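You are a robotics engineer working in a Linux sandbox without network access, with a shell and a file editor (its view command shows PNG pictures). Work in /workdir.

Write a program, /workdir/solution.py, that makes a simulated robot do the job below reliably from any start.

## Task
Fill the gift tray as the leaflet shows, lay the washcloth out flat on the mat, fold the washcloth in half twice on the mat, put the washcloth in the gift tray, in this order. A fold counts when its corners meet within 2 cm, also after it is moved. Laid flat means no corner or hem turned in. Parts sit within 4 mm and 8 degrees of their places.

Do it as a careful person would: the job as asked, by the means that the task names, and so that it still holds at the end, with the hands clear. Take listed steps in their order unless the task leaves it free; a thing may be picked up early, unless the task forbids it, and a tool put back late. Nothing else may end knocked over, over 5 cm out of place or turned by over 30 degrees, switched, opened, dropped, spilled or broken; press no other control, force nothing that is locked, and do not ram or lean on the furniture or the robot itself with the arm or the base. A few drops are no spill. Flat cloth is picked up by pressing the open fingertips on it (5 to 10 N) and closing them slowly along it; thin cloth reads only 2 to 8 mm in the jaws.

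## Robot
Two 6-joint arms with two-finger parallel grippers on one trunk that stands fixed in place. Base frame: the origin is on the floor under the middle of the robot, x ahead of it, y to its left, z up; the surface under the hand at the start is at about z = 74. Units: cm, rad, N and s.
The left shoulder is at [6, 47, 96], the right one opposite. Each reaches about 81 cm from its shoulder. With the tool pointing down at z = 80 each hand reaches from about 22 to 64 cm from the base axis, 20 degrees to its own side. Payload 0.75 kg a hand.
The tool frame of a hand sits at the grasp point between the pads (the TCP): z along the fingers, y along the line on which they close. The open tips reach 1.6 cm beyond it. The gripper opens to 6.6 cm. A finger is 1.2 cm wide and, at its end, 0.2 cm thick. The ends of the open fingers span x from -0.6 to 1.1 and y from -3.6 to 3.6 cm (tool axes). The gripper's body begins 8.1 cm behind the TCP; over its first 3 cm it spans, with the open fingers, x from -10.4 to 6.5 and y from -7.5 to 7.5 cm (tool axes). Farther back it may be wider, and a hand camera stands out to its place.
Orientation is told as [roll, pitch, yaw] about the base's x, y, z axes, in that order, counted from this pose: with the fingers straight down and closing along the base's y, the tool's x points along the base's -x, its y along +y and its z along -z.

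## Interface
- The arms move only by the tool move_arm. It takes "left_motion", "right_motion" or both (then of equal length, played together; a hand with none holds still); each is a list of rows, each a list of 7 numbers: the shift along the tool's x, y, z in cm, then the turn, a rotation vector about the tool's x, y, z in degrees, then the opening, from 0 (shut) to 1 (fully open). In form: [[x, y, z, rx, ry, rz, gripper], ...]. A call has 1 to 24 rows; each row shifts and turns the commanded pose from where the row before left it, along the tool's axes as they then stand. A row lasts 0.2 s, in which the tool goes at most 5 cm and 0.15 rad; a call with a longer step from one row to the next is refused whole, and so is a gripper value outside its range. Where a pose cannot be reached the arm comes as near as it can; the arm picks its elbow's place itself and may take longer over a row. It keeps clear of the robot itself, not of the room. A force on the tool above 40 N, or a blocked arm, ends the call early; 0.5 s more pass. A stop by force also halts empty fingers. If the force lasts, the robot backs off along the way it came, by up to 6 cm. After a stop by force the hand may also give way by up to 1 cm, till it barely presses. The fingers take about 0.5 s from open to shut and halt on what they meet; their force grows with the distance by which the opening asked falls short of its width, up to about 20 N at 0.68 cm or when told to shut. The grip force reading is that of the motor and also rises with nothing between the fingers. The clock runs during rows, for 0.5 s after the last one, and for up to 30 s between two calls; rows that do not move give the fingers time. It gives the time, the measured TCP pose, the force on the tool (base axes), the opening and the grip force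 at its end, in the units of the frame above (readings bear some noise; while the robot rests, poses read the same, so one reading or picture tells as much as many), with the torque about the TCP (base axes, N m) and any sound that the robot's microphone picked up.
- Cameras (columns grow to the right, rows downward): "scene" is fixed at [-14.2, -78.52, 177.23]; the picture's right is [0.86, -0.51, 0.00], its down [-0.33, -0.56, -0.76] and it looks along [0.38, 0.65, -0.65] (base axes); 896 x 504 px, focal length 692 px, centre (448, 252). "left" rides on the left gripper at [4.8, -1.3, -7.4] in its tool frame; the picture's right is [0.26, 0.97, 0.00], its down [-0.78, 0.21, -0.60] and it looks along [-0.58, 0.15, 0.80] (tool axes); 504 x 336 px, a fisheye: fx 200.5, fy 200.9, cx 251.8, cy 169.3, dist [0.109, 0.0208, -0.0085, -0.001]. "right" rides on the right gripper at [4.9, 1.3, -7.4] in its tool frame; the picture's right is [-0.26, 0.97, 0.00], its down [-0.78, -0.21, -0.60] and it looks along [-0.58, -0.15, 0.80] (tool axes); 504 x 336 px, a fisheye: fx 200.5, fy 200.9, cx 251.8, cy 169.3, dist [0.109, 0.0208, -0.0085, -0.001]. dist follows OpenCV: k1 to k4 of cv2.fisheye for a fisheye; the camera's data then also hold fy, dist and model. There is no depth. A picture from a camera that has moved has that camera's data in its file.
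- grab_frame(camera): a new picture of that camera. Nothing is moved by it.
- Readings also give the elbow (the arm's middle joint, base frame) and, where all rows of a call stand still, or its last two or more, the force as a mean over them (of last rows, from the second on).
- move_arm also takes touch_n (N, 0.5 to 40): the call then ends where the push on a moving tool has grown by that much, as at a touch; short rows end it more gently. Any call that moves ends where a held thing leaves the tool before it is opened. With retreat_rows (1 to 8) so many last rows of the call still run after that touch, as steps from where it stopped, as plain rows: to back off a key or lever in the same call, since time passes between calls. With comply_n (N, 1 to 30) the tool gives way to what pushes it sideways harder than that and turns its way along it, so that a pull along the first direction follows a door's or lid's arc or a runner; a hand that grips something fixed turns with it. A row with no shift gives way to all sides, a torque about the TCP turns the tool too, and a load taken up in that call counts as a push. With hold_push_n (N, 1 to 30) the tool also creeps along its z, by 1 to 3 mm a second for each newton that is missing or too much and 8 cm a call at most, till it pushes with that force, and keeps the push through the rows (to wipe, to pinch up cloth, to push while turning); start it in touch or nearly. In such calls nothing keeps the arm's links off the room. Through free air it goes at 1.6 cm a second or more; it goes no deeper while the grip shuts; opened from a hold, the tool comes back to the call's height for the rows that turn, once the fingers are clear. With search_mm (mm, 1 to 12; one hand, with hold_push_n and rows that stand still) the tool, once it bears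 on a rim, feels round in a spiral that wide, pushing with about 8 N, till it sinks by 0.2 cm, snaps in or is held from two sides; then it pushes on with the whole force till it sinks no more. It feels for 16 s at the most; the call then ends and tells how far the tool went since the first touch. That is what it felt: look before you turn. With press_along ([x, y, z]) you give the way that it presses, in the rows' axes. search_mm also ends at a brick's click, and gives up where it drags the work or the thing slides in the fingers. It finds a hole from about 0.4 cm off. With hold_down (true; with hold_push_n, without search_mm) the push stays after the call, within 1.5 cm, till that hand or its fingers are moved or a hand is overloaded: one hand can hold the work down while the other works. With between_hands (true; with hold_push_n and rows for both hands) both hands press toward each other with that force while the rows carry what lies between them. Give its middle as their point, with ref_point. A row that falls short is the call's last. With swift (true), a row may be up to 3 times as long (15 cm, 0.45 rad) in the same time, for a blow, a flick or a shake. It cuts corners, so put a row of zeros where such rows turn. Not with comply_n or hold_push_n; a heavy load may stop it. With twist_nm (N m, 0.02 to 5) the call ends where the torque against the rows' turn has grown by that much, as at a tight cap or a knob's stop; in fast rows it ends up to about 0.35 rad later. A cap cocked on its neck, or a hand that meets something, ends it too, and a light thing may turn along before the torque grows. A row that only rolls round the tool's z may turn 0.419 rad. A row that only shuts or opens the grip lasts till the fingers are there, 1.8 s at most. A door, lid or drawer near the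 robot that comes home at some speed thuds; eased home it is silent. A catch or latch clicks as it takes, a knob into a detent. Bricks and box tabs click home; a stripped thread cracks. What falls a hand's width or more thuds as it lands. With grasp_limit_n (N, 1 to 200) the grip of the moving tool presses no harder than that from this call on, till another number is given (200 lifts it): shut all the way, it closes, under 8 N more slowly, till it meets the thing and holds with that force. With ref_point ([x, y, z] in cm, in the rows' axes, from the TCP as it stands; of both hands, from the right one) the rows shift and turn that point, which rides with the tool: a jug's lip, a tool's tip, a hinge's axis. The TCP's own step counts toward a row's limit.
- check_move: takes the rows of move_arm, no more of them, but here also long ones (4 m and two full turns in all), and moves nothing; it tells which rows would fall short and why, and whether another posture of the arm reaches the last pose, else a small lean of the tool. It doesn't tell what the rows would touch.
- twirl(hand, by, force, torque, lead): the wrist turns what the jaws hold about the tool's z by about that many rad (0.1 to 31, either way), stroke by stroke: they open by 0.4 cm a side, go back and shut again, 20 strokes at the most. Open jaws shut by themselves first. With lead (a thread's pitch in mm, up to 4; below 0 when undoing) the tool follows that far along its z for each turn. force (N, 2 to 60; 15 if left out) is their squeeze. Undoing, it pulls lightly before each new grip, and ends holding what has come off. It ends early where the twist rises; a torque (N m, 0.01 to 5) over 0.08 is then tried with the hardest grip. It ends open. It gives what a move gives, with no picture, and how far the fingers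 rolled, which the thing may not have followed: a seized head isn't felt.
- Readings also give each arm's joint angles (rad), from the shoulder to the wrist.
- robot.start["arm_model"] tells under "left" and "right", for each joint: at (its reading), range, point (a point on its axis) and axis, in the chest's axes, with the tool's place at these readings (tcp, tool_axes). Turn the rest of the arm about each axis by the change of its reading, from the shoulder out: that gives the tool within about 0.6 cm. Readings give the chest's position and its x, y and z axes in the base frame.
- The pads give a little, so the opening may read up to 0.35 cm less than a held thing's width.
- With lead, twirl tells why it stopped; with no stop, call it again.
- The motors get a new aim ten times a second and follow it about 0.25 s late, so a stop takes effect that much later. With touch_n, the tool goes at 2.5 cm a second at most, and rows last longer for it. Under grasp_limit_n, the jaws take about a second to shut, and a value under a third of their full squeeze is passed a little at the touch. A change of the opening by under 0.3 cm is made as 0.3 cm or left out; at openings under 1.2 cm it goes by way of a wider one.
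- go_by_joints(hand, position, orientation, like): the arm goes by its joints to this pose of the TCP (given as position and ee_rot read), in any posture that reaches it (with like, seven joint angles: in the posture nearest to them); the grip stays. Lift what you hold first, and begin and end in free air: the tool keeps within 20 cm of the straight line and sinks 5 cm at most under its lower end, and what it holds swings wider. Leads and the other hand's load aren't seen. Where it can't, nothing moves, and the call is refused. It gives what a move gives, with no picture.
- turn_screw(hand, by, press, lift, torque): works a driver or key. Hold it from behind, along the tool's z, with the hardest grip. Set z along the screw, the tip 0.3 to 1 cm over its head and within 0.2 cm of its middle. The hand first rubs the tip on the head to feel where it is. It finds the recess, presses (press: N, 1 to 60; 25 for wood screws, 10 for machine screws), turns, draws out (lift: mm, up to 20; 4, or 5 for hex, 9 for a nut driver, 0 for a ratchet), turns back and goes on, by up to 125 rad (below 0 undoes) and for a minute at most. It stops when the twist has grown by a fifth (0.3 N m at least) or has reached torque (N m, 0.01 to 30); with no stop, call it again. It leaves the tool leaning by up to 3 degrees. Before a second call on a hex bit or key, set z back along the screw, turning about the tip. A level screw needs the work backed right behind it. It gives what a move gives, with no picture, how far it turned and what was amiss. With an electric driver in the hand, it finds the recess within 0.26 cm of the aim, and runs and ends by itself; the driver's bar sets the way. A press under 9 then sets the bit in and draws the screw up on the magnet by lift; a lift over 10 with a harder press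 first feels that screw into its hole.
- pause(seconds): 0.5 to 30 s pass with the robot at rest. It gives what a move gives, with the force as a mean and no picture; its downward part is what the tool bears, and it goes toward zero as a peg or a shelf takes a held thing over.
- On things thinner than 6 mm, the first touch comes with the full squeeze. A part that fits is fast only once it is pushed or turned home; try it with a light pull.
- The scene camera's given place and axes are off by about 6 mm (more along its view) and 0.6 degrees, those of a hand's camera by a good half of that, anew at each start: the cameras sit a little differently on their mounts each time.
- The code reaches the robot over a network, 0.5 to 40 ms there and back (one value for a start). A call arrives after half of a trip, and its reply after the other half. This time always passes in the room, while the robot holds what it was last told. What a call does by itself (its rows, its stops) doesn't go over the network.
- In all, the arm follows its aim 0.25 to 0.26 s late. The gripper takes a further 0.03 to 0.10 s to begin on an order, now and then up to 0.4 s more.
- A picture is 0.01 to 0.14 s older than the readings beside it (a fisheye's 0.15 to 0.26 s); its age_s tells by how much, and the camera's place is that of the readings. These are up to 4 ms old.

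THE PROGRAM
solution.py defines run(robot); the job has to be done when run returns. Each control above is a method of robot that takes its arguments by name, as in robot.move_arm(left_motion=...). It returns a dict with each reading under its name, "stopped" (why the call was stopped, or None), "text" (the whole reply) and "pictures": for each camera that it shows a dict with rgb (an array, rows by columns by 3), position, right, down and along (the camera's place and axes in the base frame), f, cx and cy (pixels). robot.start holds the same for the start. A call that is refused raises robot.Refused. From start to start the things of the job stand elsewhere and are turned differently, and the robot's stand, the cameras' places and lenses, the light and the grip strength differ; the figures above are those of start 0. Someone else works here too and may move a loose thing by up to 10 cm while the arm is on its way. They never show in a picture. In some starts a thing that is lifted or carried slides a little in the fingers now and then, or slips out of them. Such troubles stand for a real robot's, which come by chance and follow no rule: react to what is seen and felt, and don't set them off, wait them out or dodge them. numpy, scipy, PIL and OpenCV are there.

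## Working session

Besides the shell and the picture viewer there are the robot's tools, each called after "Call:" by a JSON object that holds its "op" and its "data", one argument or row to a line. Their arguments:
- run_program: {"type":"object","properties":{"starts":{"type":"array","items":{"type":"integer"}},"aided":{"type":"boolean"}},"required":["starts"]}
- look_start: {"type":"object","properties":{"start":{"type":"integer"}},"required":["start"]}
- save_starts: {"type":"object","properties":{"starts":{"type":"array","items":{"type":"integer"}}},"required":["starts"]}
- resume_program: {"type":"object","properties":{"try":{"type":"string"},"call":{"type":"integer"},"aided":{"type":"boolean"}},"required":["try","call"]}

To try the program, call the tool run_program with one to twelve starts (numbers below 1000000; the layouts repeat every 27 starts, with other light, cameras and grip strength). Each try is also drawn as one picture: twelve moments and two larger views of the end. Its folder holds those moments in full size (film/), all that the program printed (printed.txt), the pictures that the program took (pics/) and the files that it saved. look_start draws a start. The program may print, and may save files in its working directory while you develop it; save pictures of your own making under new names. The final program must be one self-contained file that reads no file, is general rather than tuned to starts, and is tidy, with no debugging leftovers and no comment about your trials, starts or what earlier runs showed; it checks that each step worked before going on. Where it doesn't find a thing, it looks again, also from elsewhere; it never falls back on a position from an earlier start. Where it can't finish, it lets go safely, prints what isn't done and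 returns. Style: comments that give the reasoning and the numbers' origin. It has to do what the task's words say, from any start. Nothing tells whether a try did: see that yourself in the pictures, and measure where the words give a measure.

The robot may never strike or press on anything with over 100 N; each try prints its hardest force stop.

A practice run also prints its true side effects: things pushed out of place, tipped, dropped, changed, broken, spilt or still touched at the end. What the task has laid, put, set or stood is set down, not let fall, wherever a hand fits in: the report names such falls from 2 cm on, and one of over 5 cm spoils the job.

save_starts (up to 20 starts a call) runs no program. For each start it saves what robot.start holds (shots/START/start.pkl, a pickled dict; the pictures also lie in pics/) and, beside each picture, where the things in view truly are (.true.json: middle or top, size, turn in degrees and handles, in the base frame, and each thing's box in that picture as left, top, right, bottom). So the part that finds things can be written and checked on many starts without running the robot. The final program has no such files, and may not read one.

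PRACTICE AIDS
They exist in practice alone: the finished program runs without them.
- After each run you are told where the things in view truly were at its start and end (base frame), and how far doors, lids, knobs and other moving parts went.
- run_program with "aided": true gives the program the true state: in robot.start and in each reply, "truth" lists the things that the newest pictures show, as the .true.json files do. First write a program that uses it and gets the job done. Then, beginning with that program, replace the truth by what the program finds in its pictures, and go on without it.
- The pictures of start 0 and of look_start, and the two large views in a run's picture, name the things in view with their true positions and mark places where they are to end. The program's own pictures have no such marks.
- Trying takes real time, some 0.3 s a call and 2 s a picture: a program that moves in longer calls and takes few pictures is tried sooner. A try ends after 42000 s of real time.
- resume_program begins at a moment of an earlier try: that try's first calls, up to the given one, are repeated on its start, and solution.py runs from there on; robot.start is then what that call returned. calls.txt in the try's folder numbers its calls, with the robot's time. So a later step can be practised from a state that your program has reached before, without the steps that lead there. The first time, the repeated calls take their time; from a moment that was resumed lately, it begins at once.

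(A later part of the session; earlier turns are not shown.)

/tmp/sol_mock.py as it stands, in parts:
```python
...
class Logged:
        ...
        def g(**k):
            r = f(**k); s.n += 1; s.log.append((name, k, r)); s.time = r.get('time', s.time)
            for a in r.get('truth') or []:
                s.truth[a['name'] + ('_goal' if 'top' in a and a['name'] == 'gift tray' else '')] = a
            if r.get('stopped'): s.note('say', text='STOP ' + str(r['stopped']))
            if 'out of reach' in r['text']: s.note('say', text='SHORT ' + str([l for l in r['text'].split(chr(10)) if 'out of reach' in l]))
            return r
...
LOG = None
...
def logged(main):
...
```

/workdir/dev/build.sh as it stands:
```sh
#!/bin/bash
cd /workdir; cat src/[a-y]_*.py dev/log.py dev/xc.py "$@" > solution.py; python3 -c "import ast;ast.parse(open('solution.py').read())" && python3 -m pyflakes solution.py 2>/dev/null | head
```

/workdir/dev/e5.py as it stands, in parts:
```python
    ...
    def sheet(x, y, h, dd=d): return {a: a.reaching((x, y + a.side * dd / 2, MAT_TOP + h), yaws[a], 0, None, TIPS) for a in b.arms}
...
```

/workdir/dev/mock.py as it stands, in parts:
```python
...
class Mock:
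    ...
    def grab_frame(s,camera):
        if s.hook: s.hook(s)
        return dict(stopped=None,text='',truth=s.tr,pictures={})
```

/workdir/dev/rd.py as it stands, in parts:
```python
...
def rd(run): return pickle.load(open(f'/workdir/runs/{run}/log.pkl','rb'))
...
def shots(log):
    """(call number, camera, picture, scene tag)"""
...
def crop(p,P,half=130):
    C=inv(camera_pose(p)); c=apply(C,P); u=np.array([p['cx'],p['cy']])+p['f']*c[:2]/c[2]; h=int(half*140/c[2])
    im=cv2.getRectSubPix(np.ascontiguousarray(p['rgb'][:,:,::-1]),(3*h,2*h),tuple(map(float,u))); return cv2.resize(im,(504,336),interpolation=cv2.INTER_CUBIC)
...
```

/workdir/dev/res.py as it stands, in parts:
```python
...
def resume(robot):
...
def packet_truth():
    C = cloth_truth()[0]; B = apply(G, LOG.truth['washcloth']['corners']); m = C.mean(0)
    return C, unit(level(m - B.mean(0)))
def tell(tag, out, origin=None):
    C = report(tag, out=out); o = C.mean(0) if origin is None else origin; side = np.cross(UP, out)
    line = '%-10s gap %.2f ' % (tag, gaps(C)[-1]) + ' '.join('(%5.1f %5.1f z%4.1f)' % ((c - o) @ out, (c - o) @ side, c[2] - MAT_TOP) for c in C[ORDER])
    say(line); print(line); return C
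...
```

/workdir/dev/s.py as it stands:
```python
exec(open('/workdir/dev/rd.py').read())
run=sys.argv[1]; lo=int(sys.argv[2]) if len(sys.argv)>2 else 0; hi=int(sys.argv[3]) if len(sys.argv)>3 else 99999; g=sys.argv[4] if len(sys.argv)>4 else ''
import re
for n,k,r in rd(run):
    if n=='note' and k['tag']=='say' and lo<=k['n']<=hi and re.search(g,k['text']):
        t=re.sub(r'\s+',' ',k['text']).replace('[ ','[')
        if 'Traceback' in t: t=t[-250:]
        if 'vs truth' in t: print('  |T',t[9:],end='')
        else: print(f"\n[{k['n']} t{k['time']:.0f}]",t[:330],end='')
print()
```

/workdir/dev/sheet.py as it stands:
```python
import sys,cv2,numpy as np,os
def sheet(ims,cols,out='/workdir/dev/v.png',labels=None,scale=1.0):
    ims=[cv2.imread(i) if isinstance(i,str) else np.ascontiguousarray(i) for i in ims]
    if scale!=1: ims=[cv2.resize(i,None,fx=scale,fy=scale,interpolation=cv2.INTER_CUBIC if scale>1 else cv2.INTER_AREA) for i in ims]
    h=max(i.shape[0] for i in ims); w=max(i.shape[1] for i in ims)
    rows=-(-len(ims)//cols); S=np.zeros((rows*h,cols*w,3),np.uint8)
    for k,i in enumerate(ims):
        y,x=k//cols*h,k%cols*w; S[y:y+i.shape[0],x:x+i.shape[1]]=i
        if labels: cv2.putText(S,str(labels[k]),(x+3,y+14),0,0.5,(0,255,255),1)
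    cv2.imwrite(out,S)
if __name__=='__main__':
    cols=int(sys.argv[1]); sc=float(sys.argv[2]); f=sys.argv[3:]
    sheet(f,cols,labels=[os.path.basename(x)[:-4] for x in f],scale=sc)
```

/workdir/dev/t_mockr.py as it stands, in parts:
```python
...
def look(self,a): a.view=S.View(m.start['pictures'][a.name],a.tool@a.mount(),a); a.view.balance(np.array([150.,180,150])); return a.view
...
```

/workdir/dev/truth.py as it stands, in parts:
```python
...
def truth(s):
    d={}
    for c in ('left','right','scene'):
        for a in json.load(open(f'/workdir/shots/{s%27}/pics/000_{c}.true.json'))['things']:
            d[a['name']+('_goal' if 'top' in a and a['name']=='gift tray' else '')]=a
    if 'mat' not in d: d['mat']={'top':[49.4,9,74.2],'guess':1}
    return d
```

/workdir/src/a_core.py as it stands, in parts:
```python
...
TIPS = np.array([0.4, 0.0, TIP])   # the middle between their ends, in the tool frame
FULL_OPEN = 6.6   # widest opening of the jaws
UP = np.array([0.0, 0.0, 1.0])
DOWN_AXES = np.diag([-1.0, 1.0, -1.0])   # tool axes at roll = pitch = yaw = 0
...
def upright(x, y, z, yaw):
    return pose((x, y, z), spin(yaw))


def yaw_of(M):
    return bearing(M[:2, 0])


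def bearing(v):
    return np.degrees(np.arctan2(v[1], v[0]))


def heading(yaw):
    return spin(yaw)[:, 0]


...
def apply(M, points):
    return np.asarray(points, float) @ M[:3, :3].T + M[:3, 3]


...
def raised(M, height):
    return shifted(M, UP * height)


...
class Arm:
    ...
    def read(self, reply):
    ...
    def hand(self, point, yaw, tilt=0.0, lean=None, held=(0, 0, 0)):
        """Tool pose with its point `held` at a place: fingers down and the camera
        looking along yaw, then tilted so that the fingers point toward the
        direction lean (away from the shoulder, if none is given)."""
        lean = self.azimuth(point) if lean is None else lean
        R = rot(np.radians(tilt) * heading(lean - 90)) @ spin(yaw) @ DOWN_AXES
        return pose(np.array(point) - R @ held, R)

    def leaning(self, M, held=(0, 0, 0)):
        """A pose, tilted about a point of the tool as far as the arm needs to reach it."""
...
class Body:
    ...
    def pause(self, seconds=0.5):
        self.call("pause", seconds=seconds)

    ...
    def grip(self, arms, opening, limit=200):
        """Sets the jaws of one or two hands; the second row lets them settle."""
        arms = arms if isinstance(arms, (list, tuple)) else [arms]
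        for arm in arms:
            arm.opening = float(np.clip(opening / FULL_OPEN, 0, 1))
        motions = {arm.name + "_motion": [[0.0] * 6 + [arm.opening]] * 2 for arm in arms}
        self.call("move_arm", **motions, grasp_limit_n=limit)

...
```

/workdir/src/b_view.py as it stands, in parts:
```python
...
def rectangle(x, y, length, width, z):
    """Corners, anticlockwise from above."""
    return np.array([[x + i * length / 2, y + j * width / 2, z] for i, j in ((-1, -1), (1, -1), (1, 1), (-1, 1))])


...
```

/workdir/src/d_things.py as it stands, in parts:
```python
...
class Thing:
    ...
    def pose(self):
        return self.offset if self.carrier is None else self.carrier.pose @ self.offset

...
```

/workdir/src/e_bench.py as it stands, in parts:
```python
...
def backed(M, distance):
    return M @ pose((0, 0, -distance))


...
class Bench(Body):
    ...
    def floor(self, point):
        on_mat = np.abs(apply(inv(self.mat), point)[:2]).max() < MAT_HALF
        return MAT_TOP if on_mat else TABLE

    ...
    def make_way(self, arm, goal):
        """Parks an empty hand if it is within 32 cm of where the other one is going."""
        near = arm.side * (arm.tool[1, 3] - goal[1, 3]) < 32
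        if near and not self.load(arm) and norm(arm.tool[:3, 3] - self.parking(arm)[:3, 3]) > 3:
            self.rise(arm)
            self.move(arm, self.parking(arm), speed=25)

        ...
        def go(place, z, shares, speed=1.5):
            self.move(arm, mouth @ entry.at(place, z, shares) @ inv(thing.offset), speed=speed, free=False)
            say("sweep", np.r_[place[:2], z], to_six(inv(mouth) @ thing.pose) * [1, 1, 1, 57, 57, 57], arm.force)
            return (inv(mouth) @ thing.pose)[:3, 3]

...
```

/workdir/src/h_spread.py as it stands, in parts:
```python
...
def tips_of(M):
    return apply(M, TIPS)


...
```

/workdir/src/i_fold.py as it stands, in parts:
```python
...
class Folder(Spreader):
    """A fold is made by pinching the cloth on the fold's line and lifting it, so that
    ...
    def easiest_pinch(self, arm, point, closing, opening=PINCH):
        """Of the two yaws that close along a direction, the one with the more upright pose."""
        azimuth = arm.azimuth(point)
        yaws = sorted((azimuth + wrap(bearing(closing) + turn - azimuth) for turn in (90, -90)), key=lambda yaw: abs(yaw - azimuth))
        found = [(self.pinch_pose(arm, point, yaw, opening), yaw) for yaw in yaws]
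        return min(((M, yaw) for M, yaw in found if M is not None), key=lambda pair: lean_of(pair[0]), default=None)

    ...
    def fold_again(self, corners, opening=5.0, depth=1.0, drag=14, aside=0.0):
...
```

View /workdir/dev/v.png

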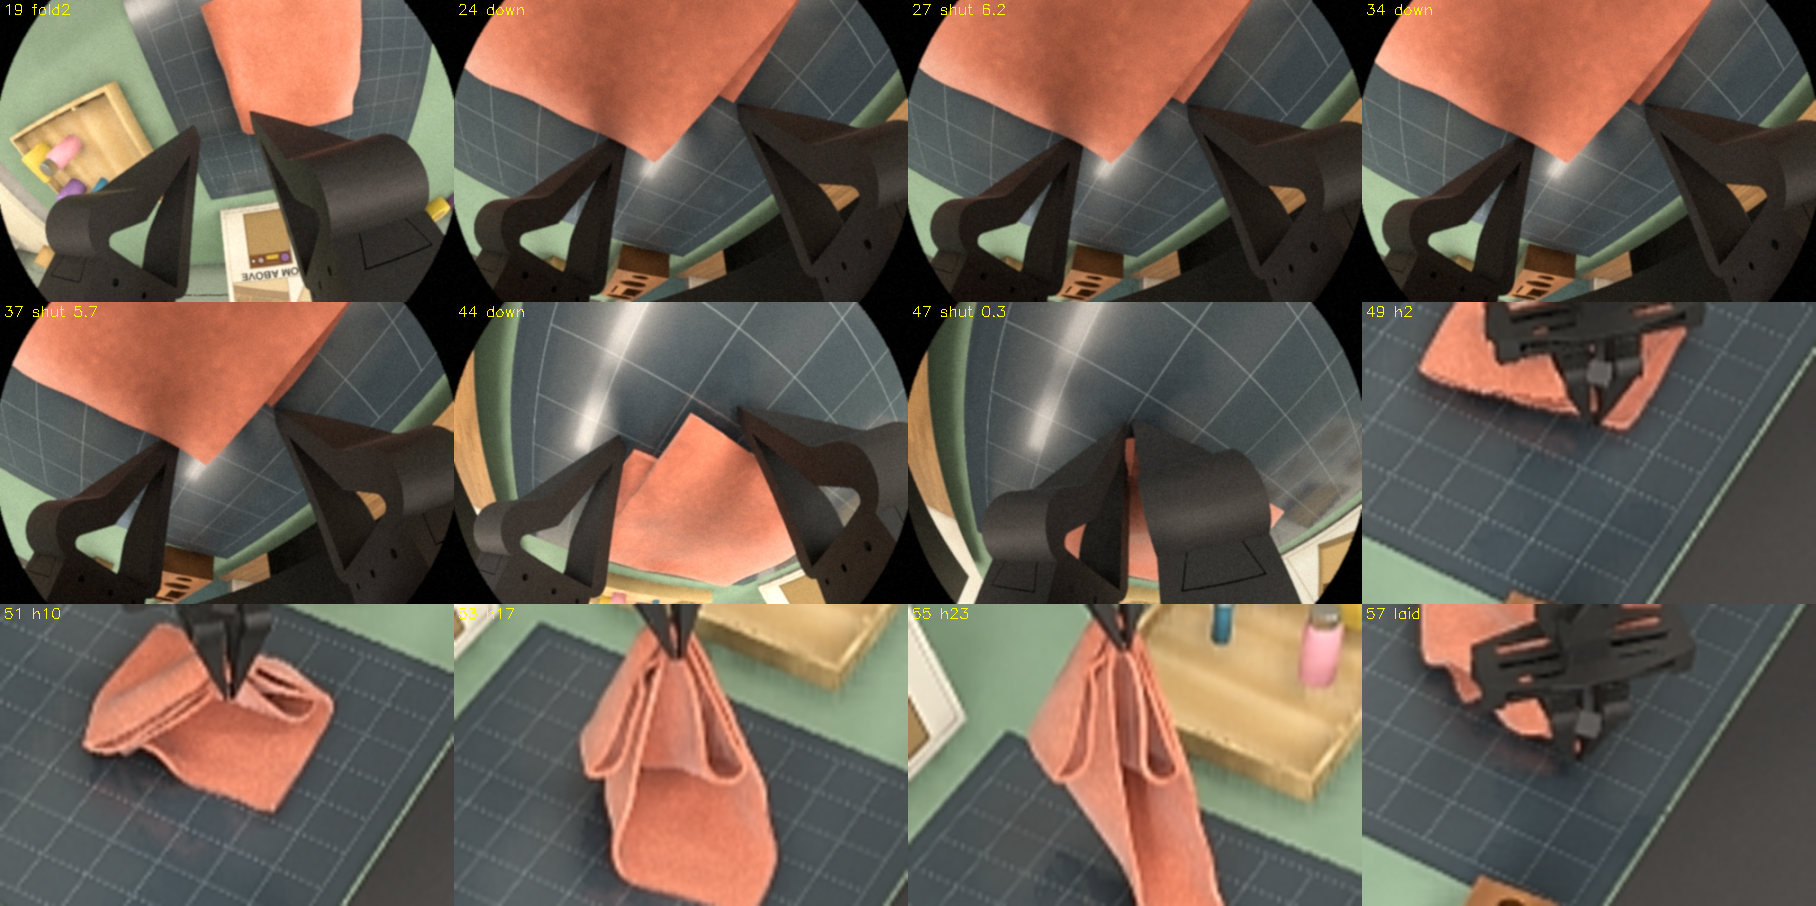

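```bash
cd /workdir; cat > dev/r2.py <<'E'
def clamp(p, arm, depth, out=None):
    C, o = packet_truth(); out = o if out is None else out; side = np.cross(UP, out); m = C.mean(0)
    a, s = (C - m) @ out, (C - m) @ side
    point = m + (s.max() + s.min()) / 2 * side + (a.min() - depth) * out
    M, yaw = p.easiest_pinch(arm, np.r_[point[:2], p.floor(point)], side, FULL_OPEN)
    p.go({arm: [raised(M, 3.0)]}, openings={arm: FULL_OPEN}); p.go({arm: [raised(M, -0.3)]}, 4, free=False)
    print('off', tips_of(arm.tool) - tips_of(M), 'F', arm.force); tell('down', out, point); p.look(arm)
    p.grip(arm, 0); tell('shut %.2f' % arm.width, out, point)
    return M, yaw, out, point
def unclamp(p, arm, M, yaw, out, point):
    p.grip(arm, FULL_OPEN); p.go({arm: [raised(M, 3.0)]}, 10); tell('open', out, point); p.look(arm)
def lay(self, paths):
    (arm, path), = paths.items(); way = heading(-90); new = []
    for M, tilt, more in zip(path, (0, 15, 40, 45), (0, 0, 0, 0.3)):
        yaw = yaw_of(M @ pose(R=DOWN_AXES)); new.append(arm.leaning(arm.hand(tips_of(M) + more * UP, yaw, tilt, bearing(-way), TIPS), TIPS))
    self.go({arm: new}, 12); tell('laid', heading(135), tips_of(arm.tool))
    self.grip(arm, 2.6); self.go({arm: [backed(arm.tool, 3), raised(backed(arm.tool, 4), 5)]}, 10)
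Folder.lay = lay
def main(robot):
    global ORDER
    p = resume(robot); corners = apply(G, LOG.truth['washcloth']['corners']); corners = corners[np.argsort([bearing(c - corners.mean(0)) for c in corners])]
    ORDER = [2, 1, 0, 3]; p.release = lambda *a: None
    p.fold_again(corners, 5.0, 1.0, 14, 0)
    arm = p.right; p.make_way(p.left, arm.tool)
    C, out = packet_truth(); tell('fold2', out)
    unclamp(p, arm, *clamp(p, arm, 0.5))
    M, yaw, out, point = clamp(p, arm, 1.0)
    point = tips_of(M)
    def at(back, height, tilt): return arm.hand(point - back * out + height * UP, yaw, tilt, bearing(out), TIPS)
    p.go({arm: [at(*s) for s in [(0.3, 2.5, 5), (4, 10, 20), (12, 17, 35), (18, 23, 40)]]}, 12); tell('hang', out, tips_of(arm.tool)); LOG.grab_frame(camera='scene')
    p.go({arm: [at(*s) for s in [(18, 20, 40), (10, 15.5, 33), (2, 8, 15), (-2, 2.5, 4), (-3, 0.4, 0)]]}, 12); tell('laid', out, tips_of(arm.tool))
    p.grip(arm, FULL_OPEN); p.go({arm: [raised(arm.tool, 10)]}, 10); p.look(arm); tell('released', out); LOG.grab_frame(camera='scene'); p.pause(3); tell('later', out)
run = logged(main)
E
dev/build.sh dev/state.py dev/res.py dev/r2.py; python3 dev/t_mockr.py 7 | cut -c1-200 | tail -5
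```

```text
down       gap 29.63 (  2.2  14.7 z 0.4) (  1.2  14.8 z 0.3) (  1.0 -14.4 z 0.3) (  1.7 -14.8 z 1.1)
shut 0.90  gap 29.63 (  2.2  14.7 z 0.4) (  1.2  14.8 z 0.3) (  1.0 -14.4 z 0.3) (  1.7 -14.8 z 1.1)
EXC Lost('the right hand cannot reach [ 51. -17.  98.]')
sim 31.29999999999999 real 1 cpu 1
['.go({arm: [at(*s) for s in [(0.3, 2.5, 5), (4, 10, 20), (12, 17, 35), (18, 23, 40)]]}, 12); tell(\'hang\', out, tips_of(arm.tool)); LOG.grab_frame(camera=\'scene\')\n    ~~~~^^^^^^^^^^^^^^^^^^^^^^^^
```

Call:
{"op": "resume_program", "data": {
  "try": "017_start169",
  "call": 128,
  "aided": true
}}

```text
start 169: the program ran to its end; ended at 244 s after 37 calls; force stops 0; side effects: none; picture: runs/019_start169/film.png
truly, at the start (base frame, cm): gift tray middle [44.0, -43.5, 75.4], turned -1.0 degrees; wooden insert middle [24.0, 8.3, 75.5], turned -84.0 degrees; lavender candle middle [48.4, -51.1, 77.1], turned -1.0 degrees; bath salts bottle middle [39.6, -43.0, 78.3], turned -1.0 degrees; lip balm middle [48.6, -43.1, 77.9], turned -1.0 degrees; honey soap middle [39.9, -50.9, 77.0], turned 7.0 degrees; gift card middle [35.6, 15.7, 78.3], turned -111.0 degrees; washcloth middle [48.3, 18.1, 76.1], its own corners [[45.8, 19.3, 74.3], [45.1, 6.4, 75.4], [58.5, 16.5, 74.3], [54.4, 26.9, 74.3]], 32% lying open; mat top [39.4, -21.0, 74.2], turned -90.0 degrees; gift tray top [44.0, -46.8, 74.6], turned -1.0 degrees; card rest middle [35.6, 15.7, 75.3], turned -111.0 degrees; leaflet middle [71.9, -18.5, 87.3], turned -92.0 degrees
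truly, at the end (base frame, cm): gift tray middle [43.9, -59.0, 75.2], turned -1.0 degrees; wooden insert middle [24.0, 8.3, 75.5], turned -84.0 degrees; lavender candle middle [48.3, -66.6, 77.0], turned -1.0 degrees; bath salts bottle middle [39.4, -58.5, 78.1], turned -1.0 degrees; lip balm middle [48.4, -58.6, 77.7], turned -1.0 degrees; honey soap middle [39.8, -66.5, 76.9], turned 7.0 degrees; washcloth middle [34.3, -22.4, 75.8], its own corners [[27.7, -15.2, 74.9], [27.6, -15.6, 74.5], [31.6, -18.6, 74.5], [26.8, -15.3, 75.5]], 25% lying open; mat top [39.4, -21.0, 74.2], turned -90.0 degrees; gift tray top [43.9, -62.3, 74.5], turned -1.0 degrees; card rest middle [35.6, 15.7, 75.3], turned -111.0 degrees; leaflet middle [71.9, -18.5, 87.3], turned -92.0 degrees
laid       gap 6.25 (  8.7  -3.0 z 0.3) ( 14.3  -3.4 z 0.5) ( 14.3  -4.0 z 0.8) ( 14.9  -3.6 z 1.5)
fold2      gap 6.33 ( -4.4   0.9 z 0.2) (  1.2  -0.0 z 0.5) (  1.3  -0.6 z 0.8) (  1.9  -0.3 z 1.5)
off [0.49 0.08 1.09] F [-3.3 -4.6 31.1]
down       gap 5.89 (  0.6   0.6 z 0.1) (  6.0  -0.6 z 0.5) (  5.9  -1.0 z 1.0) (  6.4  -0.4 z 2.2)
shut 1.76  gap 4.95 (  1.0  -0.6 z 0.2) (  5.9  -1.2 z 2.6) (  5.8  -1.4 z 3.2) (  5.8  -1.3 z 4.3)
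open       gap 5.91 (  0.9  -0.7 z 0.3) (  6.2  -0.2 z 0.4) (  6.2  -0.3 z 0.9) (  6.8  -0.1 z 2.1)
off [0.38 0.18 1.09] F [-2.4 -4.9 27.3]
down       gap 5.97 (  0.8  -0.8 z 0.2) (  6.3  -0.0 z 0.4) (  6.3  -0.0 z 1.0) (  6.7   0.2 z 2.1)
shut 1.91  gap 4.61 (  1.1  -0.7 z 0.2) (  5.7  -0.3 z 3.2) (  5.7  -0.6 z 3.7) (  5.7  -0.3 z 4.8)
hang       gap 2.00 (  1.7  -0.1 z22.9) (  3.7   0.0 z28.1) (  3.4  -0.4 z28.5) (  2.7   0.1 z29.3)
laid       gap 4.67 (  1.4  -0.1 z 0.3) (  6.1  -0.4 z 3.2) (  5.9  -0.7 z 3.8) (  5.9   0.1 z 5.1)
released   gap 5.82 ( -4.0  -0.3 z 0.3) (  1.0   0.1 z 0.3) (  1.2  -0.3 z 0.7) (  1.8   0.4 z 1.3)
later      gap 5.82 ( -4.0  -0.3 z 0.3) (  1.0   0.1 z 0.3) (  1.2  -0.3 z 0.7) (  1.8   0.4 z 1.3)
sim 243.5 real 813 cpu 2
```

```bash
cd /workdir; cat > dev/t_film.py <<'E'
exec(open('/workdir/dev/rd.py').read())
log=rd(sys.argv[1]); lo,hi=(int(a) for a in sys.argv[2:4]) if len(sys.argv)>2 else (0,9999); S=[s for s in shots(log) if lo<=s[0]<=hi]
ims=[];lab=[]
st=[k for n,k,r in log if n=='note' and k['tag']=='state']
for s in S[:16]:
    k=[k for k in st if k['n']<=s[0]]
    ims.append(crop(s[2],k[-1]['C'].mean(0)-(0,0,4),half=55) if s[1]=='scene' else s[2]['rgb'][:,:,::-1]); lab.append(f'{s[0]} {k[-1]["name"] if k else ""}')
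sheet(ims,4,labels=lab,scale=0.8)
E
python3 dev/t_film.py 019_start169
```

```text
(no output)
```

View /workdir/dev/v.png

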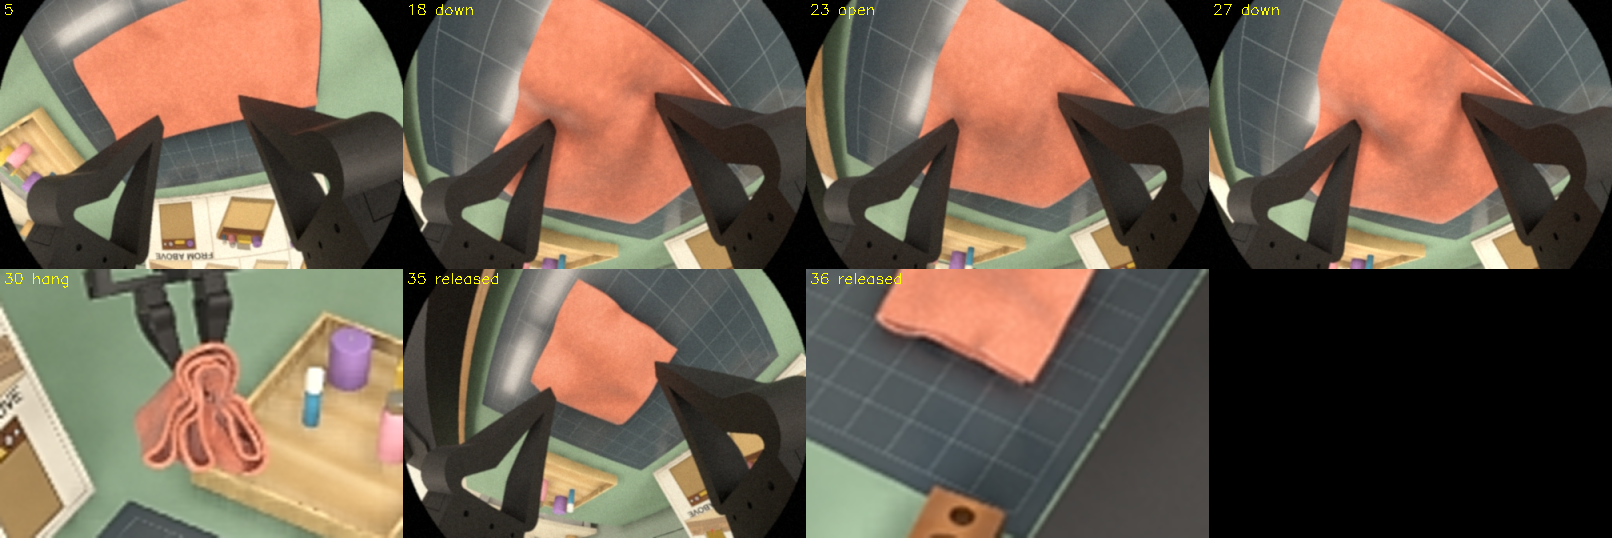

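```bash
cd /workdir
cat dev/truth.py; python3 - <<'E'
exec(open('/workdir/dev/rd.py').read())
from truth import truth
for n in range(27):
    t=truth(n); m=np.array(t['mat']['top']); a=t['wooden insert']; P=apply(upright(*a['centre'],a['yaw']),rectangle(0,0,19.8,5.8,0)); P=np.vstack([P,(P+np.roll(P,1,0))/2])
    d=(np.abs(P-m)[:,:2].max(1)-19).min(); g=t['gift tray']
    print(n,m[:2],'insert clear %.0f'%d,np.array(a['centre'][:2]),'tray',g['centre'][:2],g['yaw'])
E
```

```text
import json
def truth(s):
    d={}
    for c in ('left','right','scene'):
        for a in json.load(open(f'/workdir/shots/{s%27}/pics/000_{c}.true.json'))['things']:
            d[a['name']+('_goal' if 'top' in a and a['name']=='gift tray' else '')]=a
    if 'mat' not in d: d['mat']={'top':[49.4,9,74.2],'guess':1}
    return d
0 [39.4  9. ] insert clear 2 [23.1 39.9] tray [37.8, -21.3] -111.0
1 [44.4 -6. ] insert clear 8 [28.  31.2] tray [40.0, -38.2] -88.0
2 [39.4 -1. ] insert clear 9 [23.2 37.4] tray [42.8, -43.3] 2.0
3 [39.4 -1. ] insert clear 2 [25.4 30.3] tray [38.8, -28.6] -154.0
4 [49.4  9. ] insert clear 6 [32.7 44. ] tray [55.7, -30.6] -150.0
5 [39.4 -1. ] insert clear -7 [28.3 20.6] tray [45.0, -24.3] 85.0
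6 [39.4 -1. ] insert clear -8 [34.5 20.3] tray [36.4, -34.5] 23.0
7 [ 39.4 -21. ] insert clear 0 [24.   8.3] tray [44.0, -43.5] -1.0
8 [ 39.4 -11. ] insert clear -6 [29.8 11.8] tray [47.2, -35.2] 30.0
9 [ 39.4 -11. ] insert clear -7 [27.3 10.1] tray [44.5, -37.8] 150.0
10 [39.4 -6. ] insert clear 7 [25.6 29.6] tray [44.6, -36.6] -21.0
11 [ 39.4 -11. ] insert clear 5 [22.9 22.8] tray [34.9, -35.0] 18.0
12 [ 49.4 -11. ] insert clear 3 [33.6 21.5] tray [55.2, -41.1] -123.0
13 [44.4  4. ] insert clear 8 [29.9 41.4] tray [52.0, -37.7] -20.0
14 [39.4 -1. ] insert clear -8 [34.8 20.6] tray [40.7, -28.6] -9.0
15 [39.4 -1. ] insert clear 7 [24.6 35.1] tray [43.8, -26.4] -67.0
16 [44.4 -6. ] insert clear 4 [28.6 26.8] tray [46.8, -44.6] -110.0
17 [39.4 -1. ] insert clear 7 [24.7 34.8] tray [45.4, -29.7] -50.0
18 [39.4 -1. ] insert clear 6 [24.6 34.1] tray [37.3, -45.2] 134.0
19 [ 39.4 -21. ] insert clear 5 [24.8 13.3] tray [37.4, -45.6] -169.0
20 [39.4 -1. ] insert clear 2 [23.4 30.1] tray [45.6, -44.9] 112.0
21 [44.4 -6. ] insert clear -9 [32.2 14.4] tray [45.2, -51.8] 7.0
22 [ 39.4 -11. ] insert clear 1 [24.1 19. ] tray [45.4, -45.3] 171.0
23 [39.4  9. ] insert clear 2 [38.2 40.2] tray [44.0, -23.1] 121.0
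24 [49.4  9. ] insert clear 2 [32.8 40.2] tray [54.1, -34.1] 28.0
25 [ 39.4 -11. ] insert clear 1 [25.2 19.3] tray [39.1, -32.8] -132.0
26 [44.4 -6. ] insert clear 4 [26.9 27.2] tray [44.0, -46.5] 120.0
```

```bash
cd /workdir; python3 dev/s.py 017_start184 0 999 'Trace|LOST|one hand|pair|tip moved' | tail -22 | cut -c1-220; grep -n "CLOTH_PLACE\|^TRAY_FLOOR\|^BAY" src/*.py; sed -n '/def fill_tray/,$p' src/f_tray.py
```

```text
[58 t68] pair 0.0
[58 t68] one hand left [57.46 37.36] 0.9
[62 t73] tip moved [-1.31 -0.06] [102. 76.]
[79 t99] pair 1.47 [34.39 6.88] sq 0.94 cost 0.00 [34.07 -21.56] sq 0.64 cost 0.00
[82 t105] tip moved [-0.01 -0.03] [96. 92.]
[89 t113] tip moved [-1.57 1.27] [106. 87.]
[104 t136] pair 2.09 [54.78 5.31] sq 0.69 cost 0.15 [26.76 -3.08] sq 0.86 cost 0.00
[107 t141] tip moved [-0.27 -0.19] [98. 81.]
[111 t146] LOST the left hand cannot reach [52. 5. 79.]
[112 t148] ^^^^^^^^^^^^^^^^^^^^^^^^^^^^^^^ for arm in arms}, 12) ^^^^^^^^^^^^^^^^^^^^^ File "solution.py", line 383, in move_both raise Lost(f"the {arm.name} hand cannot reach {path[-1][:3, 3].round()}") <run_path>.Lost:
src/c_shapes.py:76:TRAY_FLOOR, TRAY_RIM, INSERT_TOP, POCKET_DEPTH = 0.5, 2.4, 3.0, 1.6
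src/c_shapes.py:91:BAY = pose((0, 10.2, TRAY_FLOOR))
src/f_tray.py:8:CLOTH_PLACE = np.array([0.0, -3.3, TRAY_FLOOR])   # the middle of the tray's free part
    def fill_tray(self):
        things = self.things
        self.rest_home = self.origin = None
        self.persist(things[TRAY], self.clear_mat)
        for shape in (INSERT, CARD) + GIFTS:
            self.persist(things[shape], lambda: self.pack(shape))
        self.persist(things[REST], self.return_rest)
```

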